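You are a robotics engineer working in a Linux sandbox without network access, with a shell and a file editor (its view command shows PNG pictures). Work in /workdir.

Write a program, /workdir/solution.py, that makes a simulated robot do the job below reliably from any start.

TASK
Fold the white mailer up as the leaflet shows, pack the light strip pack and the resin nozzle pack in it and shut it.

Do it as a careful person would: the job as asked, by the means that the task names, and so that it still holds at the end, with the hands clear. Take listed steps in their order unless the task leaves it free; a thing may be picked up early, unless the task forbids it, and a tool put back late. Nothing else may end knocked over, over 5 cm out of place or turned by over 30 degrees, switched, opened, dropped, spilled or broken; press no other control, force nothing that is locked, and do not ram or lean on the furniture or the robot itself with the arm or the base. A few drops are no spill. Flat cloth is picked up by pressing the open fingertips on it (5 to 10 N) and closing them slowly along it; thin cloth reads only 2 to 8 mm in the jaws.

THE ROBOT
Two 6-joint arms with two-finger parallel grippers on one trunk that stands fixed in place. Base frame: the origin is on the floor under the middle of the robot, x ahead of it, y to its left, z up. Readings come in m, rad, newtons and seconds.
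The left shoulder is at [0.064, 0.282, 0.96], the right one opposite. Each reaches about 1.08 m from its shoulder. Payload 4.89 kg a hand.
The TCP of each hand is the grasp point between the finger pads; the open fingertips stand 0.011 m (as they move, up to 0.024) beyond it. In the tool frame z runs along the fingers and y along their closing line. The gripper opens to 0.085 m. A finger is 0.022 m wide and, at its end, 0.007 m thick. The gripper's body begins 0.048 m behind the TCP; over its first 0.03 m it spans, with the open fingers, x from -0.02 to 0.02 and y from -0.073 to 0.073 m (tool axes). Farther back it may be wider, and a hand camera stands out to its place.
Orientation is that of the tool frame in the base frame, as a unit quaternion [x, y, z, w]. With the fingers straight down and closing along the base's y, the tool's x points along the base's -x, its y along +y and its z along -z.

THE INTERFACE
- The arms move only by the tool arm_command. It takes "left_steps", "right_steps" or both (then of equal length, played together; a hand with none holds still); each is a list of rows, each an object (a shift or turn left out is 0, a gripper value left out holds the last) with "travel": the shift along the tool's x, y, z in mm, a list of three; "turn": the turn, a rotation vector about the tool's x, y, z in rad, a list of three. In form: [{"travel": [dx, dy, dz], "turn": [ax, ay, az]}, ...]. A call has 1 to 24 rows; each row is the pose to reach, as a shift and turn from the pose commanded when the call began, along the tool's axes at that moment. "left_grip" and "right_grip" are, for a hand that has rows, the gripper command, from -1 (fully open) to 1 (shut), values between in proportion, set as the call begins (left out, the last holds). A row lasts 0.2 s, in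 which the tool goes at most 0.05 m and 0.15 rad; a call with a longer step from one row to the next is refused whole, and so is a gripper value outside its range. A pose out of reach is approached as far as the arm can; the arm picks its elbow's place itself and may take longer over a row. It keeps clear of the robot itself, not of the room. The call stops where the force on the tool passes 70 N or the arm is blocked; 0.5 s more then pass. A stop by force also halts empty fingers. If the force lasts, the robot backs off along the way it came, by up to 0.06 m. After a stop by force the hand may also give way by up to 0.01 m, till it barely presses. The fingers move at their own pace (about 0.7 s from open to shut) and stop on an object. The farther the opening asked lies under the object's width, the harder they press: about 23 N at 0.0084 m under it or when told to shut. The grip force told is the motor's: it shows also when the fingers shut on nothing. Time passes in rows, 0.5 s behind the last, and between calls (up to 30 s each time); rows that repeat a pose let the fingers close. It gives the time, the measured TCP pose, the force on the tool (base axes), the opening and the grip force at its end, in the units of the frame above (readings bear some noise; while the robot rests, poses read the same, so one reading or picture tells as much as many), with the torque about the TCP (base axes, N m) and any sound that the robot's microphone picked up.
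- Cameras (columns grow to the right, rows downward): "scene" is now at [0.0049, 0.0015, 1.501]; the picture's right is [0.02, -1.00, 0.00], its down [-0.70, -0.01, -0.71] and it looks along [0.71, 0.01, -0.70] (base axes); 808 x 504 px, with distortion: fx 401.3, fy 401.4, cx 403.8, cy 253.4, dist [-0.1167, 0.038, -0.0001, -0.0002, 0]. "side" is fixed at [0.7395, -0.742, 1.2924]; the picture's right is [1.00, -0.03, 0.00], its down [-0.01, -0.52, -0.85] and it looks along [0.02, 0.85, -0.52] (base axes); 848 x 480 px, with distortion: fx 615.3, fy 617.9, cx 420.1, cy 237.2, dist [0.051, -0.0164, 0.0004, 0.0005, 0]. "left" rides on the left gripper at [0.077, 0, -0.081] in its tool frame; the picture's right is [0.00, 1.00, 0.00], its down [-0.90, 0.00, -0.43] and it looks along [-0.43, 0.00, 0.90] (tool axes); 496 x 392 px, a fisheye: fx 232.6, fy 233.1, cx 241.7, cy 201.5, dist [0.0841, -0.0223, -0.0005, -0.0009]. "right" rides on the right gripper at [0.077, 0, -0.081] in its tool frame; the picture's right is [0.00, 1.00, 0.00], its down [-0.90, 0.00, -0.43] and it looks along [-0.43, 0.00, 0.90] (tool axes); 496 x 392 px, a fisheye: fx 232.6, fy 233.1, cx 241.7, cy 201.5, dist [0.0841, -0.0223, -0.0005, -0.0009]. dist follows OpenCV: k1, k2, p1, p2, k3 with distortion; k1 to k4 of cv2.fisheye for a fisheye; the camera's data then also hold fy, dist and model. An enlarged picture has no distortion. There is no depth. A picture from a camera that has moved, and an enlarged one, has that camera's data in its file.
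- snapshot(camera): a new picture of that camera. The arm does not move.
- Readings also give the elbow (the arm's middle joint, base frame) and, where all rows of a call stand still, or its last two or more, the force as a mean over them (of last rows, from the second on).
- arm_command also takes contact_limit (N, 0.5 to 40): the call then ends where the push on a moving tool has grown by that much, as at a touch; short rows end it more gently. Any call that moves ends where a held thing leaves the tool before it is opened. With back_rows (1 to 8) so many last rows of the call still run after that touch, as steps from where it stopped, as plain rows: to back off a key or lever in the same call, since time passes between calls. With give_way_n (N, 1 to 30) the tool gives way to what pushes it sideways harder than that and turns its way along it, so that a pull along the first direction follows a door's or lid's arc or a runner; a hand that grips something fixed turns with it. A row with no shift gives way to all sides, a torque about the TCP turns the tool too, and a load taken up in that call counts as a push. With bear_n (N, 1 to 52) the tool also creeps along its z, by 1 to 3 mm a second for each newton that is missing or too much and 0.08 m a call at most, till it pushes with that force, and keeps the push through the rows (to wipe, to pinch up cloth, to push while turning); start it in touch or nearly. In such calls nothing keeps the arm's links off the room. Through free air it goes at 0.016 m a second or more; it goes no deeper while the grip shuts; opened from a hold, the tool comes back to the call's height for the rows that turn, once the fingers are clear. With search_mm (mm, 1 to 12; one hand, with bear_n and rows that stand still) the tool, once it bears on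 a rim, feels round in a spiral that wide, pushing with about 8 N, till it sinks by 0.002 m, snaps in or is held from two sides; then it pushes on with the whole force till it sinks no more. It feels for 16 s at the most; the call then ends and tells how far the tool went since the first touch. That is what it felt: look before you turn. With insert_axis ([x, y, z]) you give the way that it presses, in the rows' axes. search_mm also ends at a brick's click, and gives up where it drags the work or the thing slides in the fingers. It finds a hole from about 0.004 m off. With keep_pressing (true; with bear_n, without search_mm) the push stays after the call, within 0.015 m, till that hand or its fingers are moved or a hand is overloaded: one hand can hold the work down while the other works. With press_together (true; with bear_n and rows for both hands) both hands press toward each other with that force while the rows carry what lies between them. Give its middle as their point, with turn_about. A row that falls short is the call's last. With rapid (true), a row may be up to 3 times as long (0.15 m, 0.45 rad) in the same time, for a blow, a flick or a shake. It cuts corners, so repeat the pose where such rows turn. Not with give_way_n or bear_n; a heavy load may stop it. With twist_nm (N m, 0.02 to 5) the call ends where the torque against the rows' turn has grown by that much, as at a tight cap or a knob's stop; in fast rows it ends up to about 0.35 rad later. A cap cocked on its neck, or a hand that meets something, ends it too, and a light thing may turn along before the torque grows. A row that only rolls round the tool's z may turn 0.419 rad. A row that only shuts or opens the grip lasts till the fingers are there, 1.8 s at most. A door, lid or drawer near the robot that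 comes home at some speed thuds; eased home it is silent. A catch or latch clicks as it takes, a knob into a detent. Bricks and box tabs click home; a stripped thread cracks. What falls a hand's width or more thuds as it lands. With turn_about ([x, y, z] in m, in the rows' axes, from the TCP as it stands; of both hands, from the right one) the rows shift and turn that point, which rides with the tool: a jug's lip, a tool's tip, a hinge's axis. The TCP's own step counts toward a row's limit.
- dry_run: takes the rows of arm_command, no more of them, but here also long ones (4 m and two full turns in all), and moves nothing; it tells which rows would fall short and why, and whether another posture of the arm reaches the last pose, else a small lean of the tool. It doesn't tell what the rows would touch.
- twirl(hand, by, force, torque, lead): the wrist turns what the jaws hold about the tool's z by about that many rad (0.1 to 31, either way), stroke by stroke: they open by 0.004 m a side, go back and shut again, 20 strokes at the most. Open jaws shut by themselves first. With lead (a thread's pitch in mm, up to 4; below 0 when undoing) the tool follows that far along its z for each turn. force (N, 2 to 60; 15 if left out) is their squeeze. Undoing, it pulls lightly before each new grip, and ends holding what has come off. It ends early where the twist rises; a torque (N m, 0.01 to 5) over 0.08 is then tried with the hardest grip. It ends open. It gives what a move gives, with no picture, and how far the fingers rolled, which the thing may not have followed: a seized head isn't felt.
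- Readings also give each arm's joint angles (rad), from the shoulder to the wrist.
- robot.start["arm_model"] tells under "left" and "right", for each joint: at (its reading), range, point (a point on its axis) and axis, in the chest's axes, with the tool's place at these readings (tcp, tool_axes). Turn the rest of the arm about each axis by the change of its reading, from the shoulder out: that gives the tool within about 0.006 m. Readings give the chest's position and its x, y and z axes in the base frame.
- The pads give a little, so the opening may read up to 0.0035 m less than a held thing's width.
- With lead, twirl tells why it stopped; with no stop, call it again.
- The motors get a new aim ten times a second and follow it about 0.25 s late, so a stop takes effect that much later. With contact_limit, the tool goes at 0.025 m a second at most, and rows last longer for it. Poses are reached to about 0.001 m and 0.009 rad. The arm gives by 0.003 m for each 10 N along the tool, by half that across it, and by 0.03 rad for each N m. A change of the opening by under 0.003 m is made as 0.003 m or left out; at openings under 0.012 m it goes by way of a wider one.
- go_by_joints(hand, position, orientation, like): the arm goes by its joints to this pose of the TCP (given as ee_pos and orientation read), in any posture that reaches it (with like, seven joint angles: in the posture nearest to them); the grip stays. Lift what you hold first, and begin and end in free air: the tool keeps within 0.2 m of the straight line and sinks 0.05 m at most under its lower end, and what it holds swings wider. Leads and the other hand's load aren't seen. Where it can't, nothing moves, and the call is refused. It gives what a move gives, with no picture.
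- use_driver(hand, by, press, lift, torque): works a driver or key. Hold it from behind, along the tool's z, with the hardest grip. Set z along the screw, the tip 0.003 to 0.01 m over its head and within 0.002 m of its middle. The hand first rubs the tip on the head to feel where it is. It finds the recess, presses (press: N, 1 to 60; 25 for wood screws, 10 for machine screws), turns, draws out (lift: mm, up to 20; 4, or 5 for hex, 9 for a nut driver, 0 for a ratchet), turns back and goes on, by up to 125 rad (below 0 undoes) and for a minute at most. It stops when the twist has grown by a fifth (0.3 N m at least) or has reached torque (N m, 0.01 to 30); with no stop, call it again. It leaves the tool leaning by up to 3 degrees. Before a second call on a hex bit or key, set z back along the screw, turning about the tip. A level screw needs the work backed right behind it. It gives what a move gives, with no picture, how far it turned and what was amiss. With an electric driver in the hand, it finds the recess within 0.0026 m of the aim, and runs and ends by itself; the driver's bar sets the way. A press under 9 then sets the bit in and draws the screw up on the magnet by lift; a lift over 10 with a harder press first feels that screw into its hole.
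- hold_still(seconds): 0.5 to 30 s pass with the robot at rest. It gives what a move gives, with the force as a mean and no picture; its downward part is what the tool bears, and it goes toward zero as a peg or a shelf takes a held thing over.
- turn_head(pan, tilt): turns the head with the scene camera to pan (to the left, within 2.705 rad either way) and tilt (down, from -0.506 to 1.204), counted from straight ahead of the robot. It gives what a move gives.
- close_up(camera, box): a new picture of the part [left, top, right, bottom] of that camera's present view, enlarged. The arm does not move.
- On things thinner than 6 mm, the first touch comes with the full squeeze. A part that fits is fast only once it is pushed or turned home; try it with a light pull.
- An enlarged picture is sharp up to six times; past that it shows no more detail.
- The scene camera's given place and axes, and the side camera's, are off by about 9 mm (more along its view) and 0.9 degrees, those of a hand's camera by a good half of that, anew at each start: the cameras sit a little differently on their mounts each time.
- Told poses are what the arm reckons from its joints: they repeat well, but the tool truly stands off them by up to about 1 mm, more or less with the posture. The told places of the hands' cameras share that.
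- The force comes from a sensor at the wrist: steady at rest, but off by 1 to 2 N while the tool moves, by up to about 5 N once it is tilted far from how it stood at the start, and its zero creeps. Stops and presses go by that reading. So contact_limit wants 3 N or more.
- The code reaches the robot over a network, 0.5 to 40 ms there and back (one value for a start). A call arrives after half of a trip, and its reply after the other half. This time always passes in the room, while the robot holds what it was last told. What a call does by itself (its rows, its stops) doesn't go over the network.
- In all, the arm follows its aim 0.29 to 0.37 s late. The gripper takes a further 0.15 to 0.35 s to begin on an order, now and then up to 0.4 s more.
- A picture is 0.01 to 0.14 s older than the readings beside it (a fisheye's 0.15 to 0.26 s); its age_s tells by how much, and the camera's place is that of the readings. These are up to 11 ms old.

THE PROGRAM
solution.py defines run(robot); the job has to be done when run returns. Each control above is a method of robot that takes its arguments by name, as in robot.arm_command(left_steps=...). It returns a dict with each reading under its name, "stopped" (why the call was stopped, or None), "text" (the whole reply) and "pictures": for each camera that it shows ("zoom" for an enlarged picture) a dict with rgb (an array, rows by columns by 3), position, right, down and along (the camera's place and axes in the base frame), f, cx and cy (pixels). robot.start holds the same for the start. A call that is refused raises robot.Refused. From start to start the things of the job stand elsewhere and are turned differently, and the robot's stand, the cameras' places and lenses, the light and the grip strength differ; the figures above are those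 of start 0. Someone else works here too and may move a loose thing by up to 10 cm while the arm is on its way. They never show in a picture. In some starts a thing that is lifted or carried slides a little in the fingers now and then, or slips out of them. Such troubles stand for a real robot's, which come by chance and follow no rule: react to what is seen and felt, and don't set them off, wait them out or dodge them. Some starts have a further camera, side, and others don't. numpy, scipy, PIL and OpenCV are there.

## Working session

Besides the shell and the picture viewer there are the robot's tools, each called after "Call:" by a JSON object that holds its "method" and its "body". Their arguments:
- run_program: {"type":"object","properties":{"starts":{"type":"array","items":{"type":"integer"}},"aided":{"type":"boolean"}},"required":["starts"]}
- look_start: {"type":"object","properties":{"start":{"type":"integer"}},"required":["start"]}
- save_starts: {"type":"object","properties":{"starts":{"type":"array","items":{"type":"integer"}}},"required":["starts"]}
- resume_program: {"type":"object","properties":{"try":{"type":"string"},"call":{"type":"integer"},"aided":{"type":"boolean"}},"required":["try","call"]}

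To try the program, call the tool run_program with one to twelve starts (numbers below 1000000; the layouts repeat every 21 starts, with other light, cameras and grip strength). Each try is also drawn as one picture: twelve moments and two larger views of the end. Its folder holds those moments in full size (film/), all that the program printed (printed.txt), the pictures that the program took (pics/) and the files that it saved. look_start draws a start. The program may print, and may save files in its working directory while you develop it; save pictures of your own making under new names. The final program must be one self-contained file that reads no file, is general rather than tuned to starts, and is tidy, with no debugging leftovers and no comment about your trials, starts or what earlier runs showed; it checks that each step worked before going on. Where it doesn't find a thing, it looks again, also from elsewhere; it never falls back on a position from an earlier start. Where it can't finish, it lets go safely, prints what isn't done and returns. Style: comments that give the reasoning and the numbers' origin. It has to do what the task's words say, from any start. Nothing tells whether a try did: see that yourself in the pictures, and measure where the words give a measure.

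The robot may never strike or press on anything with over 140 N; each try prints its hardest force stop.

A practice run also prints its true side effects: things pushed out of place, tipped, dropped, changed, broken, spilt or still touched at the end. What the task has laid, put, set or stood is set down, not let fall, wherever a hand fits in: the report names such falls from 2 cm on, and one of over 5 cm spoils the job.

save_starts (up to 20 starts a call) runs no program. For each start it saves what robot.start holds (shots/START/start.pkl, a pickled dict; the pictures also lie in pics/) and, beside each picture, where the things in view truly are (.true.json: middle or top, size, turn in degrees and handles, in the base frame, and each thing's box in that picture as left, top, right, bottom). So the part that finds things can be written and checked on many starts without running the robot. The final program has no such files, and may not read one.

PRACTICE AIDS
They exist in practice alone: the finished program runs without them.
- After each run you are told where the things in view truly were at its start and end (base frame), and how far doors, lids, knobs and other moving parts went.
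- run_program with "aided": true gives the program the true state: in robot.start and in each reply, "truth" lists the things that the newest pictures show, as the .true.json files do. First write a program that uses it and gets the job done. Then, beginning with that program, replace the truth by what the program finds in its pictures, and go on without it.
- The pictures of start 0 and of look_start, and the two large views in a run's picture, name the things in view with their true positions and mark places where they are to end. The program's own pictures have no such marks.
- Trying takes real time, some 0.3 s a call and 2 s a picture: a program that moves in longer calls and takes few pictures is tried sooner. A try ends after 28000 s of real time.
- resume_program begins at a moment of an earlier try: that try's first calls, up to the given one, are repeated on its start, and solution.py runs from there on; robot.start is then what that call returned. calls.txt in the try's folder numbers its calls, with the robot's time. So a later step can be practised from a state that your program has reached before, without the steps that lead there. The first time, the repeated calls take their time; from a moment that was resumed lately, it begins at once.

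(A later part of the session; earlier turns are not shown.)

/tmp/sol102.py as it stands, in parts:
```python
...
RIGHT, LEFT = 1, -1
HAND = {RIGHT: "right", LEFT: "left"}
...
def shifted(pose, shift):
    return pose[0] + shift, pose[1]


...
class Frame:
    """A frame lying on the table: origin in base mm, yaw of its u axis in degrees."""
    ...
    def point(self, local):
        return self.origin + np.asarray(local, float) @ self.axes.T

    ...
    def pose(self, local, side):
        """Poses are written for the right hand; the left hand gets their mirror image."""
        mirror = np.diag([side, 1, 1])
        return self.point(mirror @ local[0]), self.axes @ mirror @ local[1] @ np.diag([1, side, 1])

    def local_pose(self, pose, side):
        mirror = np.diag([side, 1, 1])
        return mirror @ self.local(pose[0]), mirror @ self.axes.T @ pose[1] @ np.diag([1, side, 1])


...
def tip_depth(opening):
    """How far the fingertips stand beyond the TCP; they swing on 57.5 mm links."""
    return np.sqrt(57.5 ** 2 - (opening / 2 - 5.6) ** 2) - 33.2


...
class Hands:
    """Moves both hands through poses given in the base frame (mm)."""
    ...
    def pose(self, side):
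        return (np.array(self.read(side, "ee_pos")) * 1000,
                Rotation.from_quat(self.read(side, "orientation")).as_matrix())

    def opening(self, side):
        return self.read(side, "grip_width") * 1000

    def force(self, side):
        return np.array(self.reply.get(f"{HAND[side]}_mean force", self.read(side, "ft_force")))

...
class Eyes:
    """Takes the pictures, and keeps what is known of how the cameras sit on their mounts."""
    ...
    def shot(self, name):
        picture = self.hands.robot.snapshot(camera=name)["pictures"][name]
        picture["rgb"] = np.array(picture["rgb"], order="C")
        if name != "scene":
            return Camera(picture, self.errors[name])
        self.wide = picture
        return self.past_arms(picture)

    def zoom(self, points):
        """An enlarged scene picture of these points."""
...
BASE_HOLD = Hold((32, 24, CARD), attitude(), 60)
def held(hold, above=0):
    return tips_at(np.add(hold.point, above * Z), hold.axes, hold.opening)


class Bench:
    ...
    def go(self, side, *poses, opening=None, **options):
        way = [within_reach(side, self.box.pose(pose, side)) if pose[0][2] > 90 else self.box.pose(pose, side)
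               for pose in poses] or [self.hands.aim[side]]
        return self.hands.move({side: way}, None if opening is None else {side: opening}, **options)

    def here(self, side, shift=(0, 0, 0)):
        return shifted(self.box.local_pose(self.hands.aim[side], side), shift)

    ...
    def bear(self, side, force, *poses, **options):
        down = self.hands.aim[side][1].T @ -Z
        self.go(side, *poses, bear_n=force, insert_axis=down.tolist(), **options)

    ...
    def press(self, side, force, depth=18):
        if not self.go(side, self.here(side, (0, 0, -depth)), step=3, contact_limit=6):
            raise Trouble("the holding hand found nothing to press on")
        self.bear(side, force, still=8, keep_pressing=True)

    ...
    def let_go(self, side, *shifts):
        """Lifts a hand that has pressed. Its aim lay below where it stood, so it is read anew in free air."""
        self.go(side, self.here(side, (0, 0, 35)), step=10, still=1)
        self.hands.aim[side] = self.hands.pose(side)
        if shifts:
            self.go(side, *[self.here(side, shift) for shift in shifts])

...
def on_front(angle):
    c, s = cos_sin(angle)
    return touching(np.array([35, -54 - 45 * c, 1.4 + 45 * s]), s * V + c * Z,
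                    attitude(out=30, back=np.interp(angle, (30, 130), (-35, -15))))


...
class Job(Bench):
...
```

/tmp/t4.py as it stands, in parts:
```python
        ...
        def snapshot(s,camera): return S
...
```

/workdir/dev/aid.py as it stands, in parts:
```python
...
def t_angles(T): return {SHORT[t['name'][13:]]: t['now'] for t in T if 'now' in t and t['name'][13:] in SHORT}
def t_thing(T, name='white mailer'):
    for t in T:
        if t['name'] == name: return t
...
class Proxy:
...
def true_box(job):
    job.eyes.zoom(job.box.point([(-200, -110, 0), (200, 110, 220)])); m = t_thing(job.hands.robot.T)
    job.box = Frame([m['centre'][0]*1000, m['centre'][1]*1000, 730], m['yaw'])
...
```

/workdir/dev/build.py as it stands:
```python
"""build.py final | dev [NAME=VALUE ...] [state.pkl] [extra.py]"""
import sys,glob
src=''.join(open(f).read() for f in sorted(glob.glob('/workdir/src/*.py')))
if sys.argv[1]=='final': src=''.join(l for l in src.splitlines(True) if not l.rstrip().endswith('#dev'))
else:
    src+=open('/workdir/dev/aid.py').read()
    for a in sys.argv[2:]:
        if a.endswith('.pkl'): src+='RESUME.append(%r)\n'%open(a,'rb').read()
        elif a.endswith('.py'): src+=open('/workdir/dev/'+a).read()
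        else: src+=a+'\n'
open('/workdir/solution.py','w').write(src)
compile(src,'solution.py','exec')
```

```bash
cd /workdir && sed -n 1,130p src/c_bench.py
```

```text
# ------------------------------------------------------------------------------------------------
# Looking, holding and shifting

# The usual height of a work table serves till the cameras have measured this one.
TABLE_HEIGHT = 730
# No point of the flat blank lies farther than 230 mm from this one.
BLANK_MIDDLE = np.array([0, 46, 0])
# With the base's middle this far inside the table's edge, fingers get under the front wall and both flaps.
EDGE = 22

# Where a hand keeps the card still: the point between its fingertips, its axes and its opening.
Hold = namedtuple("Hold", "point axes opening")
# One hand goes through poses while the other keeps a hold, or is free (None).
Stage = namedtuple("Stage", "side poses hold")
BASE_HOLD = Hold((32, 24, CARD), attitude(), 60)


def held(hold, above=0):
    return tips_at(np.add(hold.point, above * Z), hold.axes, hold.opening)


class Bench:
    """What is known of the scene, and the plain moves. These are given in the mailer's frame,
    with u counting toward the side of the hand that moves."""

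    def __init__(self, robot):
        self.hands = Hands(robot)
        self.eyes = Eyes(self.hands)
        camera = self.eyes.shot("scene")
        self.box = spot_blank(camera, TABLE_HEIGHT)
        self.turn = table_turn(camera, self.box.origin)
        # The hand that is nearer the table's right part leads: it measures, carries the packs and shuts the lid.
        self.lead = LEFT if self.turn > 18 else RIGHT
        self.folds = dict.fromkeys(list(PANELS)[1:], 0.0)
        self.unsure = set()
        self.table = None
        self.felt_height = None
        self.loose = {}
        self.surveyed = None

    # ---- moving

    def go(self, side, *poses, opening=None, **options):
        way = [within_reach(side, self.box.pose(pose, side)) if pose[0][2] > 90 else self.box.pose(pose, side)
               for pose in poses] or [self.hands.aim[side]]
        return self.hands.move({side: way}, None if opening is None else {side: opening}, **options)

    def here(self, side, shift=(0, 0, 0)):
        return shifted(self.box.local_pose(self.hands.aim[side], side), shift)

    def short_of(self, side, pose):
        return np.linalg.norm(self.box.local_pose(self.hands.pose(side), side)[0] - pose[0])

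    def facing(self, side, place):
        """A frame on the table at this place (base frame) whose v axis points away from the hand's shoulder."""
        return Frame([*place[:2], self.box.origin[2]], bearing(side, place) - 90)

    def over(self, side, place, height):
        """The pose with the fingertips this high over a place on the table (base frame)."""
        pose = self.facing(side, place).pose(tips_at(height * Z, attitude(back=-15), 40), side)
        return self.box.local_pose(pose, side)

    def bear(self, side, force, *poses, **options):
        down = self.hands.aim[side][1].T @ -Z
        self.go(side, *poses, bear_n=force, insert_axis=down.tolist(), **options)

    def across(self, side, start, end):
        """The way from one pose in free air to another, in a bow about the shoulder."""
        start, end = self.box.pose(start, side), self.box.pose(end, side)
        yaws = np.linspace(bearing(side, start[0]), bearing(side, end[0]), 5)
        frames = [Frame(SHOULDER[side], yaw - 90) for yaw in yaws]
        start, end = frames[0].local_pose(start, side), frames[-1].local_pose(end, side)
        middle = between(start, end, 0.5)
        if np.linalg.norm(rotvec(start[1].T @ end[1])) > np.radians(110):
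            # The wrist cannot turn through its back: a wide turn goes by way of the camera facing the shoulder.
            middle = middle[0], attitude(back=-15)
        way = between(start, middle, 0.5), middle, between(middle, end, 0.5), end
        return [self.box.local_pose(frame.pose(pose, side), side) for frame, pose in zip(frames[1:], way)]

    def travel(self, side, pose, opening, height=200):
        """Up, across and down again."""
        start, end = ((np.r_[point[:2], max(point[2], height)], axes) for point, axes in (self.here(side), pose))
        if self.here(side)[0][2] < height - 1:
            self.go(side, start)
        self.go(side, *self.across(side, start, end), pose, opening=opening, still=1)
        # Rows count from the last aim, which drifts by a millimetre with each long call. At rest it is read anew.
        self.hands.aim[side] = self.hands.pose(side)

    def open_jaws(self, side, opening):
        """Opens a hand that was under load, and takes where it then stands as its aim."""
        self.go(side, opening=opening, still=4)
        self.hands.aim[side] = self.hands.pose(side)

    def park(self, *sides):
        """Beside the work and out of the scene camera's view, above all that stands on the table."""
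        ways = {}
        for side in sides:
            # Where the robot stands turned, the arm nearer the table has to swing that much farther aside.
            aside = 16 + max(-side * self.turn, 0)
            frame = Frame(SHOULDER[side], self.turn - 90 - side * aside)
            place = self.box.local_pose(frame.pose((np.array([0, 450, 30]), attitude()), side), side)
            if np.linalg.norm(place[0] - self.here(side)[0]) > 2:
                ways[side] = [self.box.pose(pose, side) for pose in self.across(side, self.here(side), place)]
        self.hands.move(ways)

    def press(self, side, force, depth=18):
        if not self.go(side, self.here(side, (0, 0, -depth)), step=3, contact_limit=6):
            raise Trouble("the holding hand found nothing to press on")
        self.bear(side, force, still=8, keep_pressing=True)
        self.touched(self.hands.pose(side), self.hands.opening(side))  #dev

    def approach(self, side, pose, opening, height):
        """Goes to a pose just short of the mailer, and sees to it that the mailer is still there."""
        self.travel(side, pose, opening, height)
        self.check_place()

    def feel_to(self, side, pose, limit):
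        """A last stretch through what should be free air; it ends at a push of `limit` newtons."""
        if self.go(side, pose, step=5, contact_limit=limit):
            raise Trouble("something is in the hand's way")

    def hold(self, side, hold, force, height=150):
        """Presses the card on the table with both fingertips, and keeps pressing."""
        self.approach(side, held(hold, max(75 - hold.point[2], 25)), hold.opening, height)
        self.feel_to(side, held(hold, 10), 12)
        self.press(side, force, depth=22)
        self.check_place()
```

```bash
cd /workdir && for r in 072_start208 100_start62 085_start41; do echo "## $r"; n=$(grep -n "passed its limit" runs/$r/calls.log | head -1 | cut -d: -f1); [ -n "$n" ] && sed -n "$((n-7)),$((n+1))p" runs/$r/calls.log | cut -c1-230; done; cat dev/xg*.py | head -5 >/dev/null; ls -t dev/*.py | head -12
```

```text
## 072_start208
## 100_start62
#130 t=245.6 [-1] n=14 {} {} e=[[-0.4, 0.1, 0.0]] F=[[0.0, -1.0, 0.0], [0.0, 0.0, 1.0]] | 
#131 t=247.4 [-1] n=7 {} {'contact_limit': 6} e=[[-0.3, 0.2, 0.0]] F=[[0.0, -1.0, 0.0], [-0.0, 0.0, 1.0]] | stopped in row 6 (left hand): the force on the tool changed by as much as was asked; the commanded pose now lies on the ro
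#132 t=249.9 [-1] n=9 {} {'bear_n': 28, 'keep_pressing': True} e=[[-0.1, -0.3, 0.0]] F=[[0.0, -1.0, 0.0], [-3.0, -3.0, 24.0]] | 
#134 t=253.2 [1] n=9 {1: 0} {} e=[[0.4, -1.7, -1.1]] F=[[0.0, -1.0, 1.0], [-4.0, -3.0, 28.0]] | 
#135 t=254.4 [1] n=3 {} {} e=[[0.0, 0.1, 0.5]] F=[[-1.0, -2.0, 0.0], [-4.0, -3.0, 27.0]] | 
#136 t=259.9 [1] n=24 {} {} e=[[-1.0, -0.1, 2.0]] F=[[-2.0, -3.0, 1.0], [-3.0, -2.0, 27.0]] | 
#137 t=261.9 [1] n=7 {} {} e=[[-0.0, 0.2, 2.9]] F=[[-3.0, -4.0, 1.0], [-3.0, -2.0, 27.0]] | 
#138 t=263.6 [1] n=9 {} {} e=[[0.0, 0.0, 0.0]] F=[[-1.0, -1.0, 3.0], [-1.0, 1.0, 5.0]] | stops so far: 1, the hardest at 70 N stopped in row 7 (left hand): the force on the tool passed its limit at 70 N (the readings are from afte
#140 t=265.7 [1] n=5 {1: 16.0} {} e=[[-1.0, -0.5, -0.7]] F=[[-2.0, -1.0, 4.0], [-0.0, 1.0, 4.0]] | stops so far: 1, the hardest at 70 N
## 085_start41
#128 t=240.4 [-1] n=14 {} {} e=[[0.9, 0.1, 0.1]] F=[[-1.0, 1.0, -0.0], [-0.0, 0.0, -0.0]] | 
#129 t=242.2 [-1] n=7 {} {'contact_limit': 6} e=[[0.9, 0.2, 0.0]] F=[[-1.0, 1.0, -0.0], [0.0, -0.0, 0.0]] | stopped in row 6 (left hand): the force on the tool changed by as much as was asked; the commanded pose now lies on the ro
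#130 t=244.6 [-1] n=9 {} {'bear_n': 28, 'keep_pressing': True} e=[[0.6, 0.0, 0.0]] F=[[-1.0, 1.0, -0.0], [-3.0, -3.0, 24.0]] | 
#132 t=247.9 [1] n=9 {1: 0} {} e=[[0.5, 0.9, 0.0]] F=[[-1.0, 1.0, -0.0], [-4.0, -4.0, 29.0]] | 
#133 t=249.2 [1] n=3 {} {} e=[[-0.1, 0.1, 0.1]] F=[[-2.0, 1.0, 0.0], [-4.0, -4.0, 29.0]] | 
#134 t=254.6 [1] n=24 {} {} e=[[-0.6, -0.3, 1.6]] F=[[-2.0, -3.0, -1.0], [-4.0, -3.0, 29.0]] | 
#135 t=256.7 [1] n=7 {} {} e=[[-0.0, -0.4, 2.1]] F=[[-3.0, -2.0, 1.0], [-3.0, -3.0, 28.0]] | 
#136 t=258.5 [1] n=9 {} {} e=[[0.0, 0.0, 0.0]] F=[[-2.0, -0.0, 3.0], [0.0, 1.0, -1.0]] | stops so far: 1, the hardest at 70 N stopped in row 7 (left hand): the force on the tool passed its limit at 70 N (the readings are from afte
#138 t=261.0 [-1] n=5 {-1: 85} {} e=[[0.3, -0.1, 0.1]] F=[[-1.0, -0.0, 2.0], [0.0, -0.0, 1.0]] | stops so far: 1, the hardest at 70 N
dev/lidchk.py
dev/xh1.py
dev/zfix.py
dev/xg5.py
dev/xg4.py
dev/xg3.py
dev/xg2.py
dev/xg1.py
dev/dus.py
dev/xe.py
dev/xd.py
dev/jit.pygrep: runs/072_start208/calls.log: No such file or directory
```

```bash
cd /workdir && grep -h -o "While trying to fold the front and back walls: a hand was stopped (stopped in row [0-9]* ([a-z]* hand): the force on the tool passed" runs/*/printed.txt | cut -c66- | sort | uniq -c; grep -c "passed its limit" runs/{059_start19,059_start4,063_start112,070_start200,070_start208,075_start0,099_start314}/printed.txt; cut -c1-140 runs/{059_start19,059_start4,063_start112,070_start200,070_start208,075_start0,099_start314}/printed.txt | grep While; sed -n 48,100p runs/102_start331/calls.txt | paste - - - -
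```

```text
      1  (stopped in row 10 (right hand): the force on the tool passed
      2  (stopped in row 7 (left hand): the force on the tool passed
      6  (stopped in row 7 (right hand): the force on the tool passed
      1  (stopped in row 8 (left hand): the force on the tool passed
      1  (stopped in row 8 (right hand): the force on the tool passed
runs/059_start19/printed.txt:1
runs/059_start4/printed.txt:1
runs/063_start112/printed.txt:1
runs/070_start200/printed.txt:1
runs/070_start208/printed.txt:2
runs/075_start0/printed.txt:1
runs/099_start314/printed.txt:2
While trying to fold the front and back walls: a hand was stopped (stopped in row 7 (right hand): the force on the tool passed its limit at 
While trying to fold and lock the left wall: a hand was stopped (stopped in row 2 (left hand): the force on the tool passed its limit at 70 
While trying to fold the front and back walls: a hand was stopped (stopped in row 10 (right hand): the force on the tool passed its limit at
While trying to fold the front and back walls: a hand was stopped (stopped in row 7 (right hand): the force on the tool passed its limit at 
While trying to shut the lid: a hand was stopped (out of reach).
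While trying to shut the lid: a hand was stopped (out of reach).
While trying to shut the lid: a hand was stopped (out of reach).
While trying to shut the lid: a hand was stopped (out of reach).
While trying to fold the front and back walls: a hand was stopped (stopped in row 8 (right hand): the force on the tool passed its limit at 
While trying to fold the front and back walls: a hand was stopped (stopped in row 7 (right hand): the force on the tool passed its limit at 
While trying to fold the front and back walls: the front wall is not in the jaws.
While trying to fold the front and back walls: the front wall is not in the jaws.
While trying to fold and lock the left wall: a hand was stopped (stopped in row 9 (left hand): the force on the tool passed its limit at 76 
While trying to fold and lock the left wall: the mailer is not to be seen.
While trying to fold and lock the left wall: the mailer is not to be seen.
While trying to fold the front and back walls: a hand was stopped (stopped in row 8 (left hand): the force on the tool passed its limit at 7
While trying to fold and lock the left wall: the mailer has been moved.
While trying to fold and lock the left wall: a hand was stopped (stopped in row 14 (right hand): the force on the tool passed its limit at 7
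While trying to fold and lock the left wall: the holding hand found nothing to press on.
While trying to shut the lid: the lid is not shut.
While trying to shut the lid: the lid is not shut.
While trying to shut the lid: the lid is not shut.
While trying to shut the lid: the lid is not shut.
48 82.3 s arm_command	49 82.4 s close_up	50 82.6 s close_up	51 87.6 s arm_command
52 88.6 s arm_command	53 88.6 s snapshot	54 94.1 s arm_command	55 95.1 s arm_command
56 96.1 s arm_command	57 96.1 s snapshot	58 99.5 s arm_command	59 100.5 s arm_command
60 100.5 s snapshot	61 104.7 s arm_command	62 104.7 s close_up	63 105.4 s close_up
64 110.5 s arm_command	65 110.5 s close_up	66 113.9 s arm_command	67 115.4 s arm_command
68 117.8 s arm_command	69 117.9 s close_up	70 122.6 s arm_command	71 123.8 s arm_command
72 129.2 s arm_command	73 131.1 s arm_command	74 133.9 s arm_command	75 134.9 s arm_command
76 136.3 s arm_command	77 137.9 s arm_command	78 139.3 s arm_command	79 140.1 s arm_command
80 145.0 s arm_command	81 148.4 s arm_command	82 150.2 s arm_command	83 152.6 s arm_command
84 152.6 s close_up	85 155.8 s arm_command	86 157.0 s arm_command	87 162.4 s arm_command
88 164.4 s arm_command	89 166.3 s arm_command	90 169.3 s arm_command	91 171.7 s arm_command
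92 174.6 s arm_command	93 177.2 s arm_command	94 181.2 s arm_command	95 182.2 s hold_still
96 183.6 s arm_command	97 183.7 s close_up	98 189.7 s arm_command	99 193.1 s arm_command
100 194.8 s arm_command			
```

```bash
cd /workdir && cat > dev/xi1.py <<'E'
def run(robot):
    p = Proxy(robot); job = Job.__new__(Job); job.hands = H = Hands(p); job.eyes = Eyes(H); job.box = Frame([665, 46, 730], -89)
    job.eyes.shot('scene'); true_box(job)
    rng = np.random.default_rng(1)
    def angles():
        job.eyes.zoom(job.box.point([(-200, -110, 0), (200, 110, 220)])); A = t_angles(p.T); m = t_thing(p.T)
        return 'front %.1f ears %.0f %.0f outs %.1f %.1f z %.1f tilt %s' % (*(A.get(k, np.nan) for k in ('front', 'left front ear', 'right front ear', 'left wall', 'right wall')), m['centre'][2] * 1000, m['tilt'])
    def tip(s):
        q, R = job.box.local_pose(H.pose(s), s); return (q + R @ [0, 0, tip_depth(H.opening(s))]).round(1)
    print('start', angles(), tip(LEFT), tip(RIGHT), H.force(RIGHT))
    stops = 0
    for i in range(30):
        d = rng.uniform(-1, 1, 3) * [3, 0.5, 0.5]
        push = lambda a: shifted(on_front(a), d)
        try:
            job.go(LEFT, *map(push, np.linspace(130, 150, 4)[1:]), step=3, still=3)
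            print(i, 'ok', angles() if i % 5 == 0 else '', H.force(LEFT).round(), H.force(RIGHT).round(), tip(RIGHT))
        except Trouble as t:
            stops += 1
            print(i, 'STOP', str(t)[18:50], angles(), tip(LEFT), tip(RIGHT), H.force(LEFT).round(), H.force(RIGHT).round())
            H.aim = {s: H.pose(s) for s in HAND}
            job.bear(RIGHT, 28, still=10, keep_pressing=True)
        job.go(LEFT, on_front(140), on_front(130), step=5, still=1)
    print('stops', stops)
E
python3 dev/build.py dev xi1.py
```

```text
(no output)
```

Call:
{"method": "resume_program", "body": {"try": "102_start331", "call": 88, "aided": true}}

```text
start 331: the program ran to its end; ended at 286 s after 69 calls; force stops 0; side effects: mailer is still touched; mailer front is still touched; picture: runs/103_start331/film.png
truly, at the start (base frame, m): white mailer middle [0.758, 0.005, 0.731], turned -81.0 degrees; light strip pack middle [0.685, -0.293, 0.738], turned 96.0 degrees; white mailer inside top [0.762, 0.005, 0.733], turned -81.0 degrees; resin nozzle pack middle [0.797, -0.3, 0.738], turned -63.0 degrees; white mailer left front ear middle [0.66, 0.099, 0.731], turned to -0.0 degrees (shut 90.0, open 0.0); white mailer right front ear middle [0.694, -0.116, 0.731], turned to -0.0 degrees (shut 90.0, open 0.0); white mailer right inner wall middle [0.787, -0.176, 0.731], turned to 0.0 degrees (shut 90.0, open 0.0); white mailer left wall top middle [0.734, 0.154, 0.731], turned to 0.0 degrees (shut 90.0, open 0.0); white mailer left inner wall middle [0.729, 0.186, 0.731], turned to 0.0 degrees (shut 90.0, open 0.0); white mailer front wall middle [0.676, -0.009, 0.731], turned to 0.0 degrees (shut 90.0, open 0.0); white mailer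 left outer wall middle [0.739, 0.121, 0.731], turned to -0.0 degrees (shut 90.0, open 0.0); white mailer right wall top middle [0.782, -0.144, 0.731], turned to 0.0 degrees (shut 90.0, open 0.0); white mailer right outer wall middle [0.777, -0.112, 0.731], turned to -0.0 degrees (shut 90.0, open 0.0); white mailer left back ear middle [0.822, 0.125, 0.731], turned to 0.0 degrees (shut 90.0, open 0.0); white mailer right back ear middle [0.857, -0.089, 0.731], turned to 0.0 degrees (shut 90.0, open 0.0); white mailer back wall middle [0.841, 0.018, 0.731], turned to -0.0 degrees (shut 90.0, open 0.0)
truly, at the end (base frame, m): white mailer middle [0.615, 0.052, 0.731], turned -91.0 degrees; light strip pack middle [0.685, -0.293, 0.738], turned 96.0 degrees; white mailer inside top [0.619, 0.052, 0.733], turned -91.0 degrees; resin nozzle pack middle [0.797, -0.3, 0.738], turned -63.0 degrees; white mailer front wall middle [0.579, 0.053, 0.755], turned to 126.5 degrees (shut 90.0, open 0.0); white mailer back wall middle [0.695, 0.051, 0.747], turned to 30.8 degrees (shut 90.0, open 0.0); white mailer left front ear middle [0.577, 0.161, 0.756], turned to -8.9 degrees (shut 90.0, open 0.0); white mailer right outer wall middle [0.614, -0.066, 0.732], turned to 0.1 degrees (shut 90.0, open 0.0); white mailer right back ear middle [0.692, -0.057, 0.746], turned to 0.1 degrees (shut 90.0, open 0.0); white mailer right front ear middle [0.574, -0.055, 0.756], turned to -8.9 degrees (shut 90.0, open 0.0); white mailer left outer wall middle [0.617, 0.17, 0.732], turned to 0.1 degrees (shut 90.0, open 0.0); white mailer right wall top middle [0.613, -0.098, 0.732], turned to -0.0 degrees (shut 90.0, open 0.0); white mailer left wall top middle [0.618, 0.203, 0.732], turned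 to -0.0 degrees (shut 90.0, open 0.0); white mailer lid middle [0.765, 0.05, 0.789], turned to 0.3 degrees (shut 90.0, open 0.0); white mailer left back ear middle [0.695, 0.16, 0.746], turned to 0.1 degrees (shut 90.0, open 0.0); white mailer right lid wing middle [0.764, -0.048, 0.789], turned to 0.1 degrees (shut 90.0, open 0.0)
truly, parts that move: white mailer left front ear turns from 90 (shut) to 0 (open) degrees: -0 at the start, -21.8 to 0.1 on the way, -8.9 at the end; white mailer right front ear turns from 90 (shut) to 0 (open) degrees: -0 at the start, -21.8 to -0 on the way, -8.9 at the end; white mailer right inner wall turns from 90 (shut) to 0 (open) degrees: 0 at the start, 0 to 0 on the way, -0 at the end; white mailer left wall top turns from 90 (shut) to 0 (open) degrees: 0 at the start, 0 to 0 on the way, -0 at the end; white mailer left inner wall turns from 90 (shut) to 0 (open) degrees: 0 at the start, 0 to 0 on the way, -0 at the end; white mailer front wall turns from 90 (shut) to 0 (open) degrees: 0 at the start, 0 to 144.4 on the way, 126.5 at the end; white mailer left outer wall turns from 90 (shut) to 0 (open) degrees: -0 at the start, -0 to 1 on the way, 0.1 at the end; white mailer right wall top turns from 90 (shut) to 0 (open) degrees: 0 at the start, 0 to 0 on the way, -0 at the end
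start front 126.6 ears 0 0 outs 0.5 0.5 z 731.0 tilt 0 [ 29.6 -37.9  38.5] [30.5 25.3  2.7] [-4.6 -1.1 27.5]
0 ok front 144.3 ears -21 -21 outs 0.1 0.1 z 731.0 tilt 0 [-10.   1.   7.] [-3. -1. 27.] [30.4 25.6  2.6]
1 ok  [-11.  -1.   5.] [-2. -1. 27.] [30.5 25.8  2.5]
2 ok  [-10.  -1.   5.] [-2. -1. 26.] [30.5 26.1  2.5]
3 ok  [-10.   1.   5.] [-1. -1. 26.] [30.5 26.2  2.5]
4 ok  [-11.   1.   4.] [-1. -1. 26.] [30.5 26.3  2.5]
5 ok front 143.9 ears -21 -21 outs 0.1 0.1 z 731.0 tilt 0 [-10.   0.   4.] [-1. -1. 26.] [30.5 26.3  2.5]
6 ok  [-9.  0.  5.] [-1. -1. 26.] [30.5 26.5  2.7]
7 ok  [-9.  0.  4.] [-1. -1. 28.] [30.3 26.5  2.6]
8 ok  [-10.  -1.   4.] [-1. -1. 28.] [30.4 26.7  2.7]
9 ok  [-8.  0.  4.] [-1. -1. 28.] [30.4 26.7  2.7]
10 ok front 143.6 ears -20 -20 outs 0.1 0.1 z 731.0 tilt 0 [-9.  2.  5.] [-0. -1. 28.] [30.4 26.8  2.7]
11 ok  [-10.  -1.   3.] [-0. -1. 28.] [30.4 26.9  2.6]
12 ok  [-9.  0.  5.] [-0. -1. 28.] [30.4 26.9  2.6]
13 ok  [-8.  0.  4.] [-0. -1. 28.] [30.4 27.   2.6]
14 ok  [-9. -1.  4.] [ 0. -1. 28.] [30.4 27.   2.6]
15 ok front 143.5 ears -20 -20 outs 0.1 0.1 z 731.0 tilt 0 [-9. -0.  3.] [ 0. -1. 28.] [30.4 27.   2.5]
16 ok  [-10.   1.   3.] [ 0. -1. 28.] [30.4 27.   2.5]
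17 ok  [-9. -1.  3.] [ 0. -1. 28.] [30.4 27.1  2.5]
18 ok  [-8.  0.  4.] [ 1. -1. 28.] [30.4 27.1  2.5]
19 ok  [-9. -1.  4.] [ 1. -1. 28.] [30.4 27.1  2.5]
20 ok front 143.2 ears -19 -19 outs 0.1 0.1 z 731.0 tilt 0 [-8. -0.  4.] [ 1. -1. 28.] [30.4 27.2  2.5]
21 ok  [-10.  -0.   4.] [ 1. -1. 28.] [30.3 27.2  2.5]
22 ok  [-9. -0.  4.] [ 1. -1. 28.] [30.4 27.2  2.5]
23 ok  [-9. -1.  4.] [ 1. -1. 28.] [30.4 27.3  2.5]
24 ok  [-9. -0.  4.] [ 1. -1. 28.] [30.3 27.4  2.5]
25 ok front 143.5 ears -20 -20 outs 0.1 0.1 z 731.0 tilt 0 [-9.  0.  4.] [ 1. -1. 28.] [30.3 27.4  2.5]
26 ok  [-9. -1.  4.] [ 1. -1. 28.] [30.4 27.5  2.5]
27 ok  [-9.  2.  5.] [ 1. -1. 28.] [30.3 27.5  2.5]
28 ok  [-9. -2.  4.] [ 1. -1. 28.] [30.4 27.5  2.5]
29 ok  [-9.  0.  4.] [ 1. -1. 28.] [30.4 27.5  2.5]
stops 0
```

```bash
cd /workdir && cat > dev/xi2.py <<'E'
def run(robot):
    s = robot.start
    print(s['text'][:1500])
    for c in ('scene', 'right', 'left'):
        r = robot.snapshot(camera=c)
    print([(t['name'][13:], t.get('now'), t.get('tilt')) for t in r['truth'] if 'mailer' in t['name']])
E
python3 dev/build.py dev xi2.py
```

```text
(no output)
```

Call:
{"method": "resume_program", "body": {"try": "102_start331", "call": 89, "aided": true}}

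```text
start 331: the program ran to its end; ended at 166 s after 3 calls; force stops 1, the hardest at 70 N; side effects: mailer is still touched; mailer front is still touched; picture: runs/104_start331/film.png
truly, at the start (base frame, m): white mailer middle [0.758, 0.005, 0.731], turned -81.0 degrees; light strip pack middle [0.685, -0.293, 0.738], turned 96.0 degrees; white mailer inside top [0.762, 0.005, 0.733], turned -81.0 degrees; resin nozzle pack middle [0.797, -0.3, 0.738], turned -63.0 degrees; white mailer left front ear middle [0.66, 0.099, 0.731], turned to -0.0 degrees (shut 90.0, open 0.0); white mailer right front ear middle [0.694, -0.116, 0.731], turned to -0.0 degrees (shut 90.0, open 0.0); white mailer right inner wall middle [0.787, -0.176, 0.731], turned to 0.0 degrees (shut 90.0, open 0.0); white mailer left wall top middle [0.734, 0.154, 0.731], turned to 0.0 degrees (shut 90.0, open 0.0); white mailer left inner wall middle [0.729, 0.186, 0.731], turned to 0.0 degrees (shut 90.0, open 0.0); white mailer front wall middle [0.676, -0.009, 0.731], turned to 0.0 degrees (shut 90.0, open 0.0); white mailer left outer wall middle [0.739, 0.121, 0.731], turned to -0.0 degrees (shut 90.0, open 0.0); white mailer right wall top middle [0.782, -0.144, 0.731], turned to 0.0 degrees (shut 90.0, open 0.0); white mailer right outer wall middle [0.777, -0.112, 0.731], turned to -0.0 degrees (shut 90.0, open 0.0); white mailer left back ear middle [0.822, 0.125, 0.731], turned to 0.0 degrees (shut 90.0, open 0.0); white mailer right back ear middle [0.857, -0.089, 0.731], turned to 0.0 degrees (shut 90.0, open 0.0); white mailer back wall middle [0.841, 0.018, 0.731], turned to -0.0 degrees (shut 90.0, open 0.0)
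truly, at the end (base frame, m): white mailer middle [0.615, 0.052, 0.731], turned -91.0 degrees; light strip pack middle [0.685, -0.293, 0.738], turned 96.0 degrees; white mailer inside top [0.619, 0.052, 0.733], turned -91.0 degrees; resin nozzle pack middle [0.797, -0.3, 0.738], turned -63.0 degrees; white mailer front wall middle [0.582, 0.053, 0.751], turned to 136.9 degrees (shut 90.0, open 0.0); white mailer back wall middle [0.694, 0.051, 0.747], turned to 30.9 degrees (shut 90.0, open 0.0); white mailer left front ear middle [0.582, 0.161, 0.753], turned to -6.2 degrees (shut 90.0, open 0.0); white mailer right outer wall middle [0.613, -0.066, 0.732], turned to 0.1 degrees (shut 90.0, open 0.0); white mailer right back ear middle [0.691, -0.058, 0.746], turned to 0.1 degrees (shut 90.0, open 0.0); white mailer right front ear middle [0.578, -0.056, 0.753], turned to -6.2 degrees (shut 90.0, open 0.0); white mailer left outer wall middle [0.617, 0.17, 0.732], turned to 0.4 degrees (shut 90.0, open 0.0); white mailer right wall top middle [0.612, -0.099, 0.732], turned to -0.0 degrees (shut 90.0, open 0.0); white mailer left wall top middle [0.618, 0.203, 0.732], turned to -0.0 degrees (shut 90.0, open 0.0); white mailer lid middle [0.765, 0.049, 0.789], turned to 0.3 degrees (shut 90.0, open 0.0); white mailer left back ear middle [0.695, 0.159, 0.746], turned to 0.1 degrees (shut 90.0, open 0.0); white mailer right lid wing middle [0.763, -0.049, 0.789], turned to 0.2 degrees (shut 90.0, open 0.0)
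truly, parts that move: white mailer left front ear turns from 90 (shut) to 0 (open) degrees: -0 at the start, -6.4 to 0.1 on the way, -6.2 at the end; white mailer right front ear turns from 90 (shut) to 0 (open) degrees: -0 at the start, -6.4 to -0 on the way, -6.2 at the end; white mailer right inner wall turns from 90 (shut) to 0 (open) degrees: 0 at the start, 0 to 0 on the way, 0 at the end; white mailer left wall top turns from 90 (shut) to 0 (open) degrees: 0 at the start, 0 to 0 on the way, -0 at the end; white mailer left inner wall turns from 90 (shut) to 0 (open) degrees: 0 at the start, 0 to 0 on the way, 0 at the end; white mailer front wall turns from 90 (shut) to 0 (open) degrees: 0 at the start, 0 to 136.9 on the way, 136.9 at the end; white mailer left outer wall turns from 90 (shut) to 0 (open) degrees: -0 at the start, -0 to 0.5 on the way, 0.4 at the end; white mailer right wall top turns from 90 (shut) to 0 (open) degrees: 0 at the start, 0 to 0 on the way, -0 at the end
time_s: 166.3
left_ee_pos: [0.5784, 0.0936, 0.7833]
left_orientation: [-0.032, 0.957, -0.258, 0.129]
left_ft_force: [-2.8, -0.8, 2.2]
left_ft_torque: [-0.05, -0.1, 0.0]
left_grip_width: 0.0
left_grip_force: 24.8
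left_joint angles: [0.161, 0.602, 0.0, 2.15, 3.135, 1.119, 0.316]
left_elbow: [0.297, 0.3752, 1.31]
right_ee_pos: [0.6389, 0.0213, 0.7519]
right_orientation: [0.0, 1.0, -0.003, 0.003]
right_ft_force: [-1.1, -0.3, 5.7]
right_ft_torque: [-0.19, 0.08, -0.06]
right_grip_width: 0.0605
right_grip_force: 0.9
right_joint angles: [0.469, 0.834, 0.0, 1.433, 2.269, 1.578, 0.468]
right_elbow: [0.3382, -0.2719, 1.2451]
left joints allow a turn about the tool's z of: [3.316, -2.618]
chest position: [-0.0002, -0.0, 0.96]
chest axes: [[1.0, -0.0001, 0.0003], [0.0001, 1.0, 0.0], [-0.0003, 0.0, 1.0]]
head pan, tilt: [-0.248, 0.822]
stops so far: 1, the hardest at 70 N
stopped in row 7 (right hand): the force on the tool passed its limit at 70 N (the readings are from after the stop); the commanded pose is now the measured one
[('', None, 0), ('inside', None, None), ('front wall', 136.9, None), ('back wall', 30.9, None), ('left front ear', -6.2, None), ('right outer wall', 0.1, None), ('right back ear', 0.1, None), ('right front ear', -6.2, None), ('left outer wall', 0.4, None), ('right wall top', -0.0, None), ('left wall top', -0.0, None), ('lid', 0.3, None), ('left back ear', 0.1, None), ('right lid wing', 0.2, None)]
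```

```bash
cd /workdir && sed -i 's/range(30)/range(50)/; s/np.linspace(130, 150, 4)\[1:\]), step=3, still=3/np.linspace(130, 142.5, 3)[1:]), step=3, still=3/; s/job.go(LEFT, on_front(140), on_front(130), step=5, still=1)/job.go(LEFT, on_front(130), step=5, still=1)/; s/            print(i, .ok., angles() if i % 5 == 0 else .., /            if i % 10 == 0: print(i, "ok", angles(), /' dev/xi1.py && cat dev/xi1.py | sed -n 12,26p && python3 dev/build.py dev xi1.py
```

```text
    for i in range(50):
        d = rng.uniform(-1, 1, 3) * [3, 0.5, 0.5]
        push = lambda a: shifted(on_front(a), d)
        try:
            job.go(LEFT, *map(push, np.linspace(130, 142.5, 3)[1:]), step=3, still=3)
            if i % 10 == 0: print(i, "ok", angles(), H.force(LEFT).round(), H.force(RIGHT).round(), tip(RIGHT))
        except Trouble as t:
            stops += 1
            print(i, 'STOP', str(t)[18:50], angles(), tip(LEFT), tip(RIGHT), H.force(LEFT).round(), H.force(RIGHT).round())
            H.aim = {s: H.pose(s) for s in HAND}
            job.bear(RIGHT, 28, still=10, keep_pressing=True)
        job.go(LEFT, on_front(130), step=5, still=1)
    print('stops', stops)
```

Call:
{"method": "resume_program", "body": {"try": "102_start331", "call": 88, "aided": true}}

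```text
start 331: the program ran to its end; ended at 330 s after 108 calls; force stops 0; side effects: mailer is still touched; mailer front is still touched; picture: runs/105_start331/film.png
truly, at the start (base frame, m): white mailer middle [0.758, 0.005, 0.731], turned -81.0 degrees; light strip pack middle [0.685, -0.293, 0.738], turned 96.0 degrees; white mailer inside top [0.762, 0.005, 0.733], turned -81.0 degrees; resin nozzle pack middle [0.797, -0.3, 0.738], turned -63.0 degrees; white mailer left front ear middle [0.66, 0.099, 0.731], turned to -0.0 degrees (shut 90.0, open 0.0); white mailer right front ear middle [0.694, -0.116, 0.731], turned to -0.0 degrees (shut 90.0, open 0.0); white mailer right inner wall middle [0.787, -0.176, 0.731], turned to 0.0 degrees (shut 90.0, open 0.0); white mailer left wall top middle [0.734, 0.154, 0.731], turned to 0.0 degrees (shut 90.0, open 0.0); white mailer left inner wall middle [0.729, 0.186, 0.731], turned to 0.0 degrees (shut 90.0, open 0.0); white mailer front wall middle [0.676, -0.009, 0.731], turned to 0.0 degrees (shut 90.0, open 0.0); white mailer left outer wall middle [0.739, 0.121, 0.731], turned to -0.0 degrees (shut 90.0, open 0.0); white mailer right wall top middle [0.782, -0.144, 0.731], turned to 0.0 degrees (shut 90.0, open 0.0); white mailer right outer wall middle [0.777, -0.112, 0.731], turned to -0.0 degrees (shut 90.0, open 0.0); white mailer left back ear middle [0.822, 0.125, 0.731], turned to 0.0 degrees (shut 90.0, open 0.0); white mailer right back ear middle [0.857, -0.089, 0.731], turned to 0.0 degrees (shut 90.0, open 0.0); white mailer back wall middle [0.841, 0.018, 0.731], turned to -0.0 degrees (shut 90.0, open 0.0)
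truly, at the end (base frame, m): white mailer middle [0.615, 0.052, 0.731], turned -90.0 degrees; light strip pack middle [0.685, -0.293, 0.738], turned 96.0 degrees; white mailer inside top [0.619, 0.052, 0.733], turned -90.0 degrees; resin nozzle pack middle [0.797, -0.3, 0.738], turned -63.0 degrees; white mailer front wall middle [0.579, 0.052, 0.755], turned to 127.7 degrees (shut 90.0, open 0.0); white mailer back wall middle [0.694, 0.052, 0.747], turned to 30.9 degrees (shut 90.0, open 0.0); white mailer left front ear middle [0.578, 0.161, 0.754], turned to -1.1 degrees (shut 90.0, open 0.0); white mailer right outer wall middle [0.614, -0.066, 0.732], turned to 0.1 degrees (shut 90.0, open 0.0); white mailer right back ear middle [0.692, -0.057, 0.746], turned to 0.1 degrees (shut 90.0, open 0.0); white mailer right front ear middle [0.577, -0.056, 0.754], turned to -1.1 degrees (shut 90.0, open 0.0); white mailer left outer wall middle [0.615, 0.17, 0.732], turned to 0.1 degrees (shut 90.0, open 0.0); white mailer right wall top middle [0.614, -0.099, 0.732], turned to -0.0 degrees (shut 90.0, open 0.0); white mailer left wall top middle [0.616, 0.203, 0.732], turned to -0.0 degrees (shut 90.0, open 0.0); white mailer lid middle [0.764, 0.051, 0.789], turned to 0.3 degrees (shut 90.0, open 0.0); white mailer left back ear middle [0.693, 0.16, 0.746], turned to 0.1 degrees (shut 90.0, open 0.0); white mailer right lid wing middle [0.764, -0.047, 0.789], turned to 0.1 degrees (shut 90.0, open 0.0)
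truly, parts that move: white mailer left front ear turns from 90 (shut) to 0 (open) degrees: -0 at the start, -9 to 0.1 on the way, -1.1 at the end; white mailer right front ear turns from 90 (shut) to 0 (open) degrees: -0 at the start, -9 to -0 on the way, -1.1 at the end; white mailer right inner wall turns from 90 (shut) to 0 (open) degrees: 0 at the start, 0 to 0 on the way, 0 at the end; white mailer left wall top turns from 90 (shut) to 0 (open) degrees: 0 at the start, 0 to 0 on the way, -0 at the end; white mailer left inner wall turns from 90 (shut) to 0 (open) degrees: 0 at the start, 0 to 0 on the way, 0 at the end; white mailer front wall turns from 90 (shut) to 0 (open) degrees: 0 at the start, 0 to 139.3 on the way, 127.7 at the end; white mailer left outer wall turns from 90 (shut) to 0 (open) degrees: -0 at the start, -0 to 0.5 on the way, 0.1 at the end; white mailer right wall top turns from 90 (shut) to 0 (open) degrees: 0 at the start, 0 to 0 on the way, -0 at the end
start front 126.6 ears 0 0 outs 0.5 0.5 z 731.0 tilt 0 [ 29.6 -37.9  38.5] [30.5 25.3  2.7] [-4.6 -1.1 27.5]
0 ok front 139.1 ears -9 -9 outs 0.1 0.1 z 731.0 tilt 0 [-6. -0.  4.] [-4. -1. 27.] [30.4 25.4  2.7]
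10 ok front 138.2 ears -7 -7 outs 0.1 0.1 z 731.0 tilt 0 [-5.  1.  4.] [-2. -1. 27.] [30.6 25.9  2.7]
20 ok front 138.0 ears -6 -6 outs 0.1 0.1 z 731.0 tilt 0 [-5.  2.  3.] [-1. -1. 27.] [30.6 26.4  2.6]
30 ok front 138.2 ears -7 -7 outs 0.1 0.1 z 731.0 tilt 0 [-6. -2.  4.] [-0. -1. 27.] [30.6 26.7  2.6]
40 ok front 138.0 ears -6 -6 outs 0.1 0.1 z 731.0 tilt 0 [-7. -2.  2.] [ 1. -0. 26.] [30.6 26.9  2.6]
stops 0
```

```bash
cd /workdir && cat > dev/xi3.py <<'E'
def run(robot):
    p = Proxy(robot); job = Job.__new__(Job); job.hands = H = Hands(p); job.eyes = Eyes(H); job.box = Frame([665, 46, 730], -89)
    job.eyes.shot('scene'); true_box(job)
    def angles():
        job.eyes.zoom(job.box.point([(-200, -110, 0), (200, 110, 220)])); A = t_angles(p.T); m = t_thing(p.T)
        return 'front %.1f ears %.0f %.0f outs %.1f %.1f' % tuple(A.get(k, np.nan) for k in ('front', 'left front ear', 'right front ear', 'left wall', 'right wall'))
    def tip(s):
        q, R = job.box.local_pose(H.pose(s), s); return (q + R @ [0, 0, tip_depth(H.opening(s))]).round(1)
    stops = 0
    for i in range(CYCLES):
        job.go(LEFT, *map(on_front, np.linspace(130, 40, 6)), step=15)
        job.go(LEFT, job.here(LEFT, (20, -40, 0)))
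        job.let_go(RIGHT)
        if i % 5 == 0: true_box(job)
        arc = [held(BASE_HOLD._replace(point=(32, 65 - 42 * c, 3 + 42 * s))) for c, s in map(cos_sin, (45, 30, 12))]
        job.go(RIGHT, *arc, step=6); job.press(RIGHT, 28)
        try:
            job.go(LEFT, job.here(LEFT, (0, 0, 5)), still=1); H.aim[LEFT] = H.pose(LEFT)
            job.go(LEFT, on_front(30), still=1); H.aim[LEFT] = H.pose(LEFT)
            job.go(LEFT, *map(on_front, np.linspace(30, 130, 11)), step=8, still=2)
            if i % 10 == 0: print(i, 'at 130', angles())
            job.go(LEFT, *map(on_front, np.linspace(130, 143, 3)[1:]), step=3, still=3)
            if i % 10 == 0: print(i, "ok", angles(), H.force(LEFT).round(), H.force(RIGHT).round(), tip(RIGHT))
        except Trouble as t:
            stops += 1
            print(i, 'STOP', str(t)[18:70], angles(), tip(LEFT), tip(RIGHT), H.force(LEFT).round(), H.force(RIGHT).round())
            H.aim = {s: H.pose(s) for s in HAND}
    print('stops', stops)
E
python3 dev/build.py dev CYCLES=36 xi3.py
```

```text
(no output)
```

Call:
{"method": "resume_program", "body": {"try": "102_start331", "call": 88, "aided": true}}

```text
start 331: the program ran to its end; ended at 942 s after 414 calls; force stops 0; side effects: mailer is still touched; mailer front is still touched; picture: runs/106_start331/film.png
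truly, at the start (base frame, m): white mailer middle [0.758, 0.005, 0.731], turned -81.0 degrees; light strip pack middle [0.685, -0.293, 0.738], turned 96.0 degrees; white mailer inside top [0.762, 0.005, 0.733], turned -81.0 degrees; resin nozzle pack middle [0.797, -0.3, 0.738], turned -63.0 degrees; white mailer left front ear middle [0.66, 0.099, 0.731], turned to -0.0 degrees (shut 90.0, open 0.0); white mailer right front ear middle [0.694, -0.116, 0.731], turned to -0.0 degrees (shut 90.0, open 0.0); white mailer right inner wall middle [0.787, -0.176, 0.731], turned to 0.0 degrees (shut 90.0, open 0.0); white mailer left wall top middle [0.734, 0.154, 0.731], turned to 0.0 degrees (shut 90.0, open 0.0); white mailer left inner wall middle [0.729, 0.186, 0.731], turned to 0.0 degrees (shut 90.0, open 0.0); white mailer front wall middle [0.676, -0.009, 0.731], turned to 0.0 degrees (shut 90.0, open 0.0); white mailer left outer wall middle [0.739, 0.121, 0.731], turned to -0.0 degrees (shut 90.0, open 0.0); white mailer right wall top middle [0.782, -0.144, 0.731], turned to 0.0 degrees (shut 90.0, open 0.0); white mailer right outer wall middle [0.777, -0.112, 0.731], turned to -0.0 degrees (shut 90.0, open 0.0); white mailer left back ear middle [0.822, 0.125, 0.731], turned to 0.0 degrees (shut 90.0, open 0.0); white mailer right back ear middle [0.857, -0.089, 0.731], turned to 0.0 degrees (shut 90.0, open 0.0); white mailer back wall middle [0.841, 0.018, 0.731], turned to -0.0 degrees (shut 90.0, open 0.0)
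truly, at the end (base frame, m): white mailer middle [0.628, 0.055, 0.731], turned -92.0 degrees; light strip pack middle [0.685, -0.293, 0.738], turned 96.0 degrees; white mailer inside top [0.632, 0.055, 0.733], turned -92.0 degrees; resin nozzle pack middle [0.797, -0.3, 0.738], turned -63.0 degrees; white mailer front wall middle [0.595, 0.056, 0.751], turned to 137.5 degrees (shut 90.0, open 0.0); white mailer back wall middle [0.707, 0.053, 0.747], turned to 30.7 degrees (shut 90.0, open 0.0); white mailer left front ear middle [0.596, 0.165, 0.752], turned to -5.4 degrees (shut 90.0, open 0.0); white mailer right outer wall middle [0.624, -0.063, 0.732], turned to 0.0 degrees (shut 90.0, open 0.0); white mailer right back ear middle [0.703, -0.055, 0.746], turned to 0.1 degrees (shut 90.0, open 0.0); white mailer right front ear middle [0.59, -0.052, 0.752], turned to -5.4 degrees (shut 90.0, open 0.0); white mailer left outer wall middle [0.631, 0.173, 0.732], turned to 0.0 degrees (shut 90.0, open 0.0); white mailer right wall top middle [0.623, -0.095, 0.732], turned to -0.0 degrees (shut 90.0, open 0.0); white mailer left wall top middle [0.632, 0.206, 0.732], turned to -0.0 degrees (shut 90.0, open 0.0); white mailer lid middle [0.777, 0.051, 0.789], turned to 0.2 degrees (shut 90.0, open 0.0); white mailer left back ear middle [0.709, 0.162, 0.746], turned to 0.0 degrees (shut 90.0, open 0.0); white mailer right lid wing middle [0.775, -0.047, 0.789], turned to 0.1 degrees (shut 90.0, open 0.0)
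truly, parts that move: white mailer left front ear turns from 90 (shut) to 0 (open) degrees: -0 at the start, -6.7 to 0.1 on the way, -5.4 at the end; white mailer right front ear turns from 90 (shut) to 0 (open) degrees: -0 at the start, -6.7 to -0 on the way, -5.4 at the end; white mailer right inner wall turns from 90 (shut) to 0 (open) degrees: 0 at the start, 0 to 0 on the way, -0 at the end; white mailer left wall top turns from 90 (shut) to 0 (open) degrees: 0 at the start, 0 to 0 on the way, -0 at the end; white mailer left inner wall turns from 90 (shut) to 0 (open) degrees: 0 at the start, 0 to 0 on the way, 0 at the end; white mailer front wall turns from 90 (shut) to 0 (open) degrees: 0 at the start, 0 to 138.1 on the way, 137.5 at the end; white mailer left outer wall turns from 90 (shut) to 0 (open) degrees: -0 at the start, -0 to 0.5 on the way, 0 at the end; white mailer right wall top turns from 90 (shut) to 0 (open) degrees: 0 at the start, 0 to 0 on the way, -0 at the end
0 at 130 front 126.7 ears 0 0 outs 0.5 0.5
0 ok front 137.5 ears -5 -5 outs 0.1 0.1 [-6.  0.  3.] [-5. -1. 27.] [30.8 24.5  3. ]
10 at 130 front 127.3 ears -1 -1 outs 0.1 0.0
10 ok front 138.1 ears -7 -7 outs 0.1 0.0 [-6.  1.  3.] [-5. -1. 28.] [30.7 24.6  2.8]
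20 at 130 front 127.6 ears -1 -1 outs 0.1 0.0
20 ok front 137.9 ears -6 -6 outs 0.1 0.0 [-5.  1.  3.] [-5. -1. 28.] [31.1 23.8  2.8]
30 at 130 front 127.4 ears -1 -1 outs 0.0 0.0
30 ok front 137.7 ears -6 -6 outs 0.0 0.0 [-6.  1.  2.] [-5. -2. 27.] [30.8 24.2  2.9]
stops 0
```

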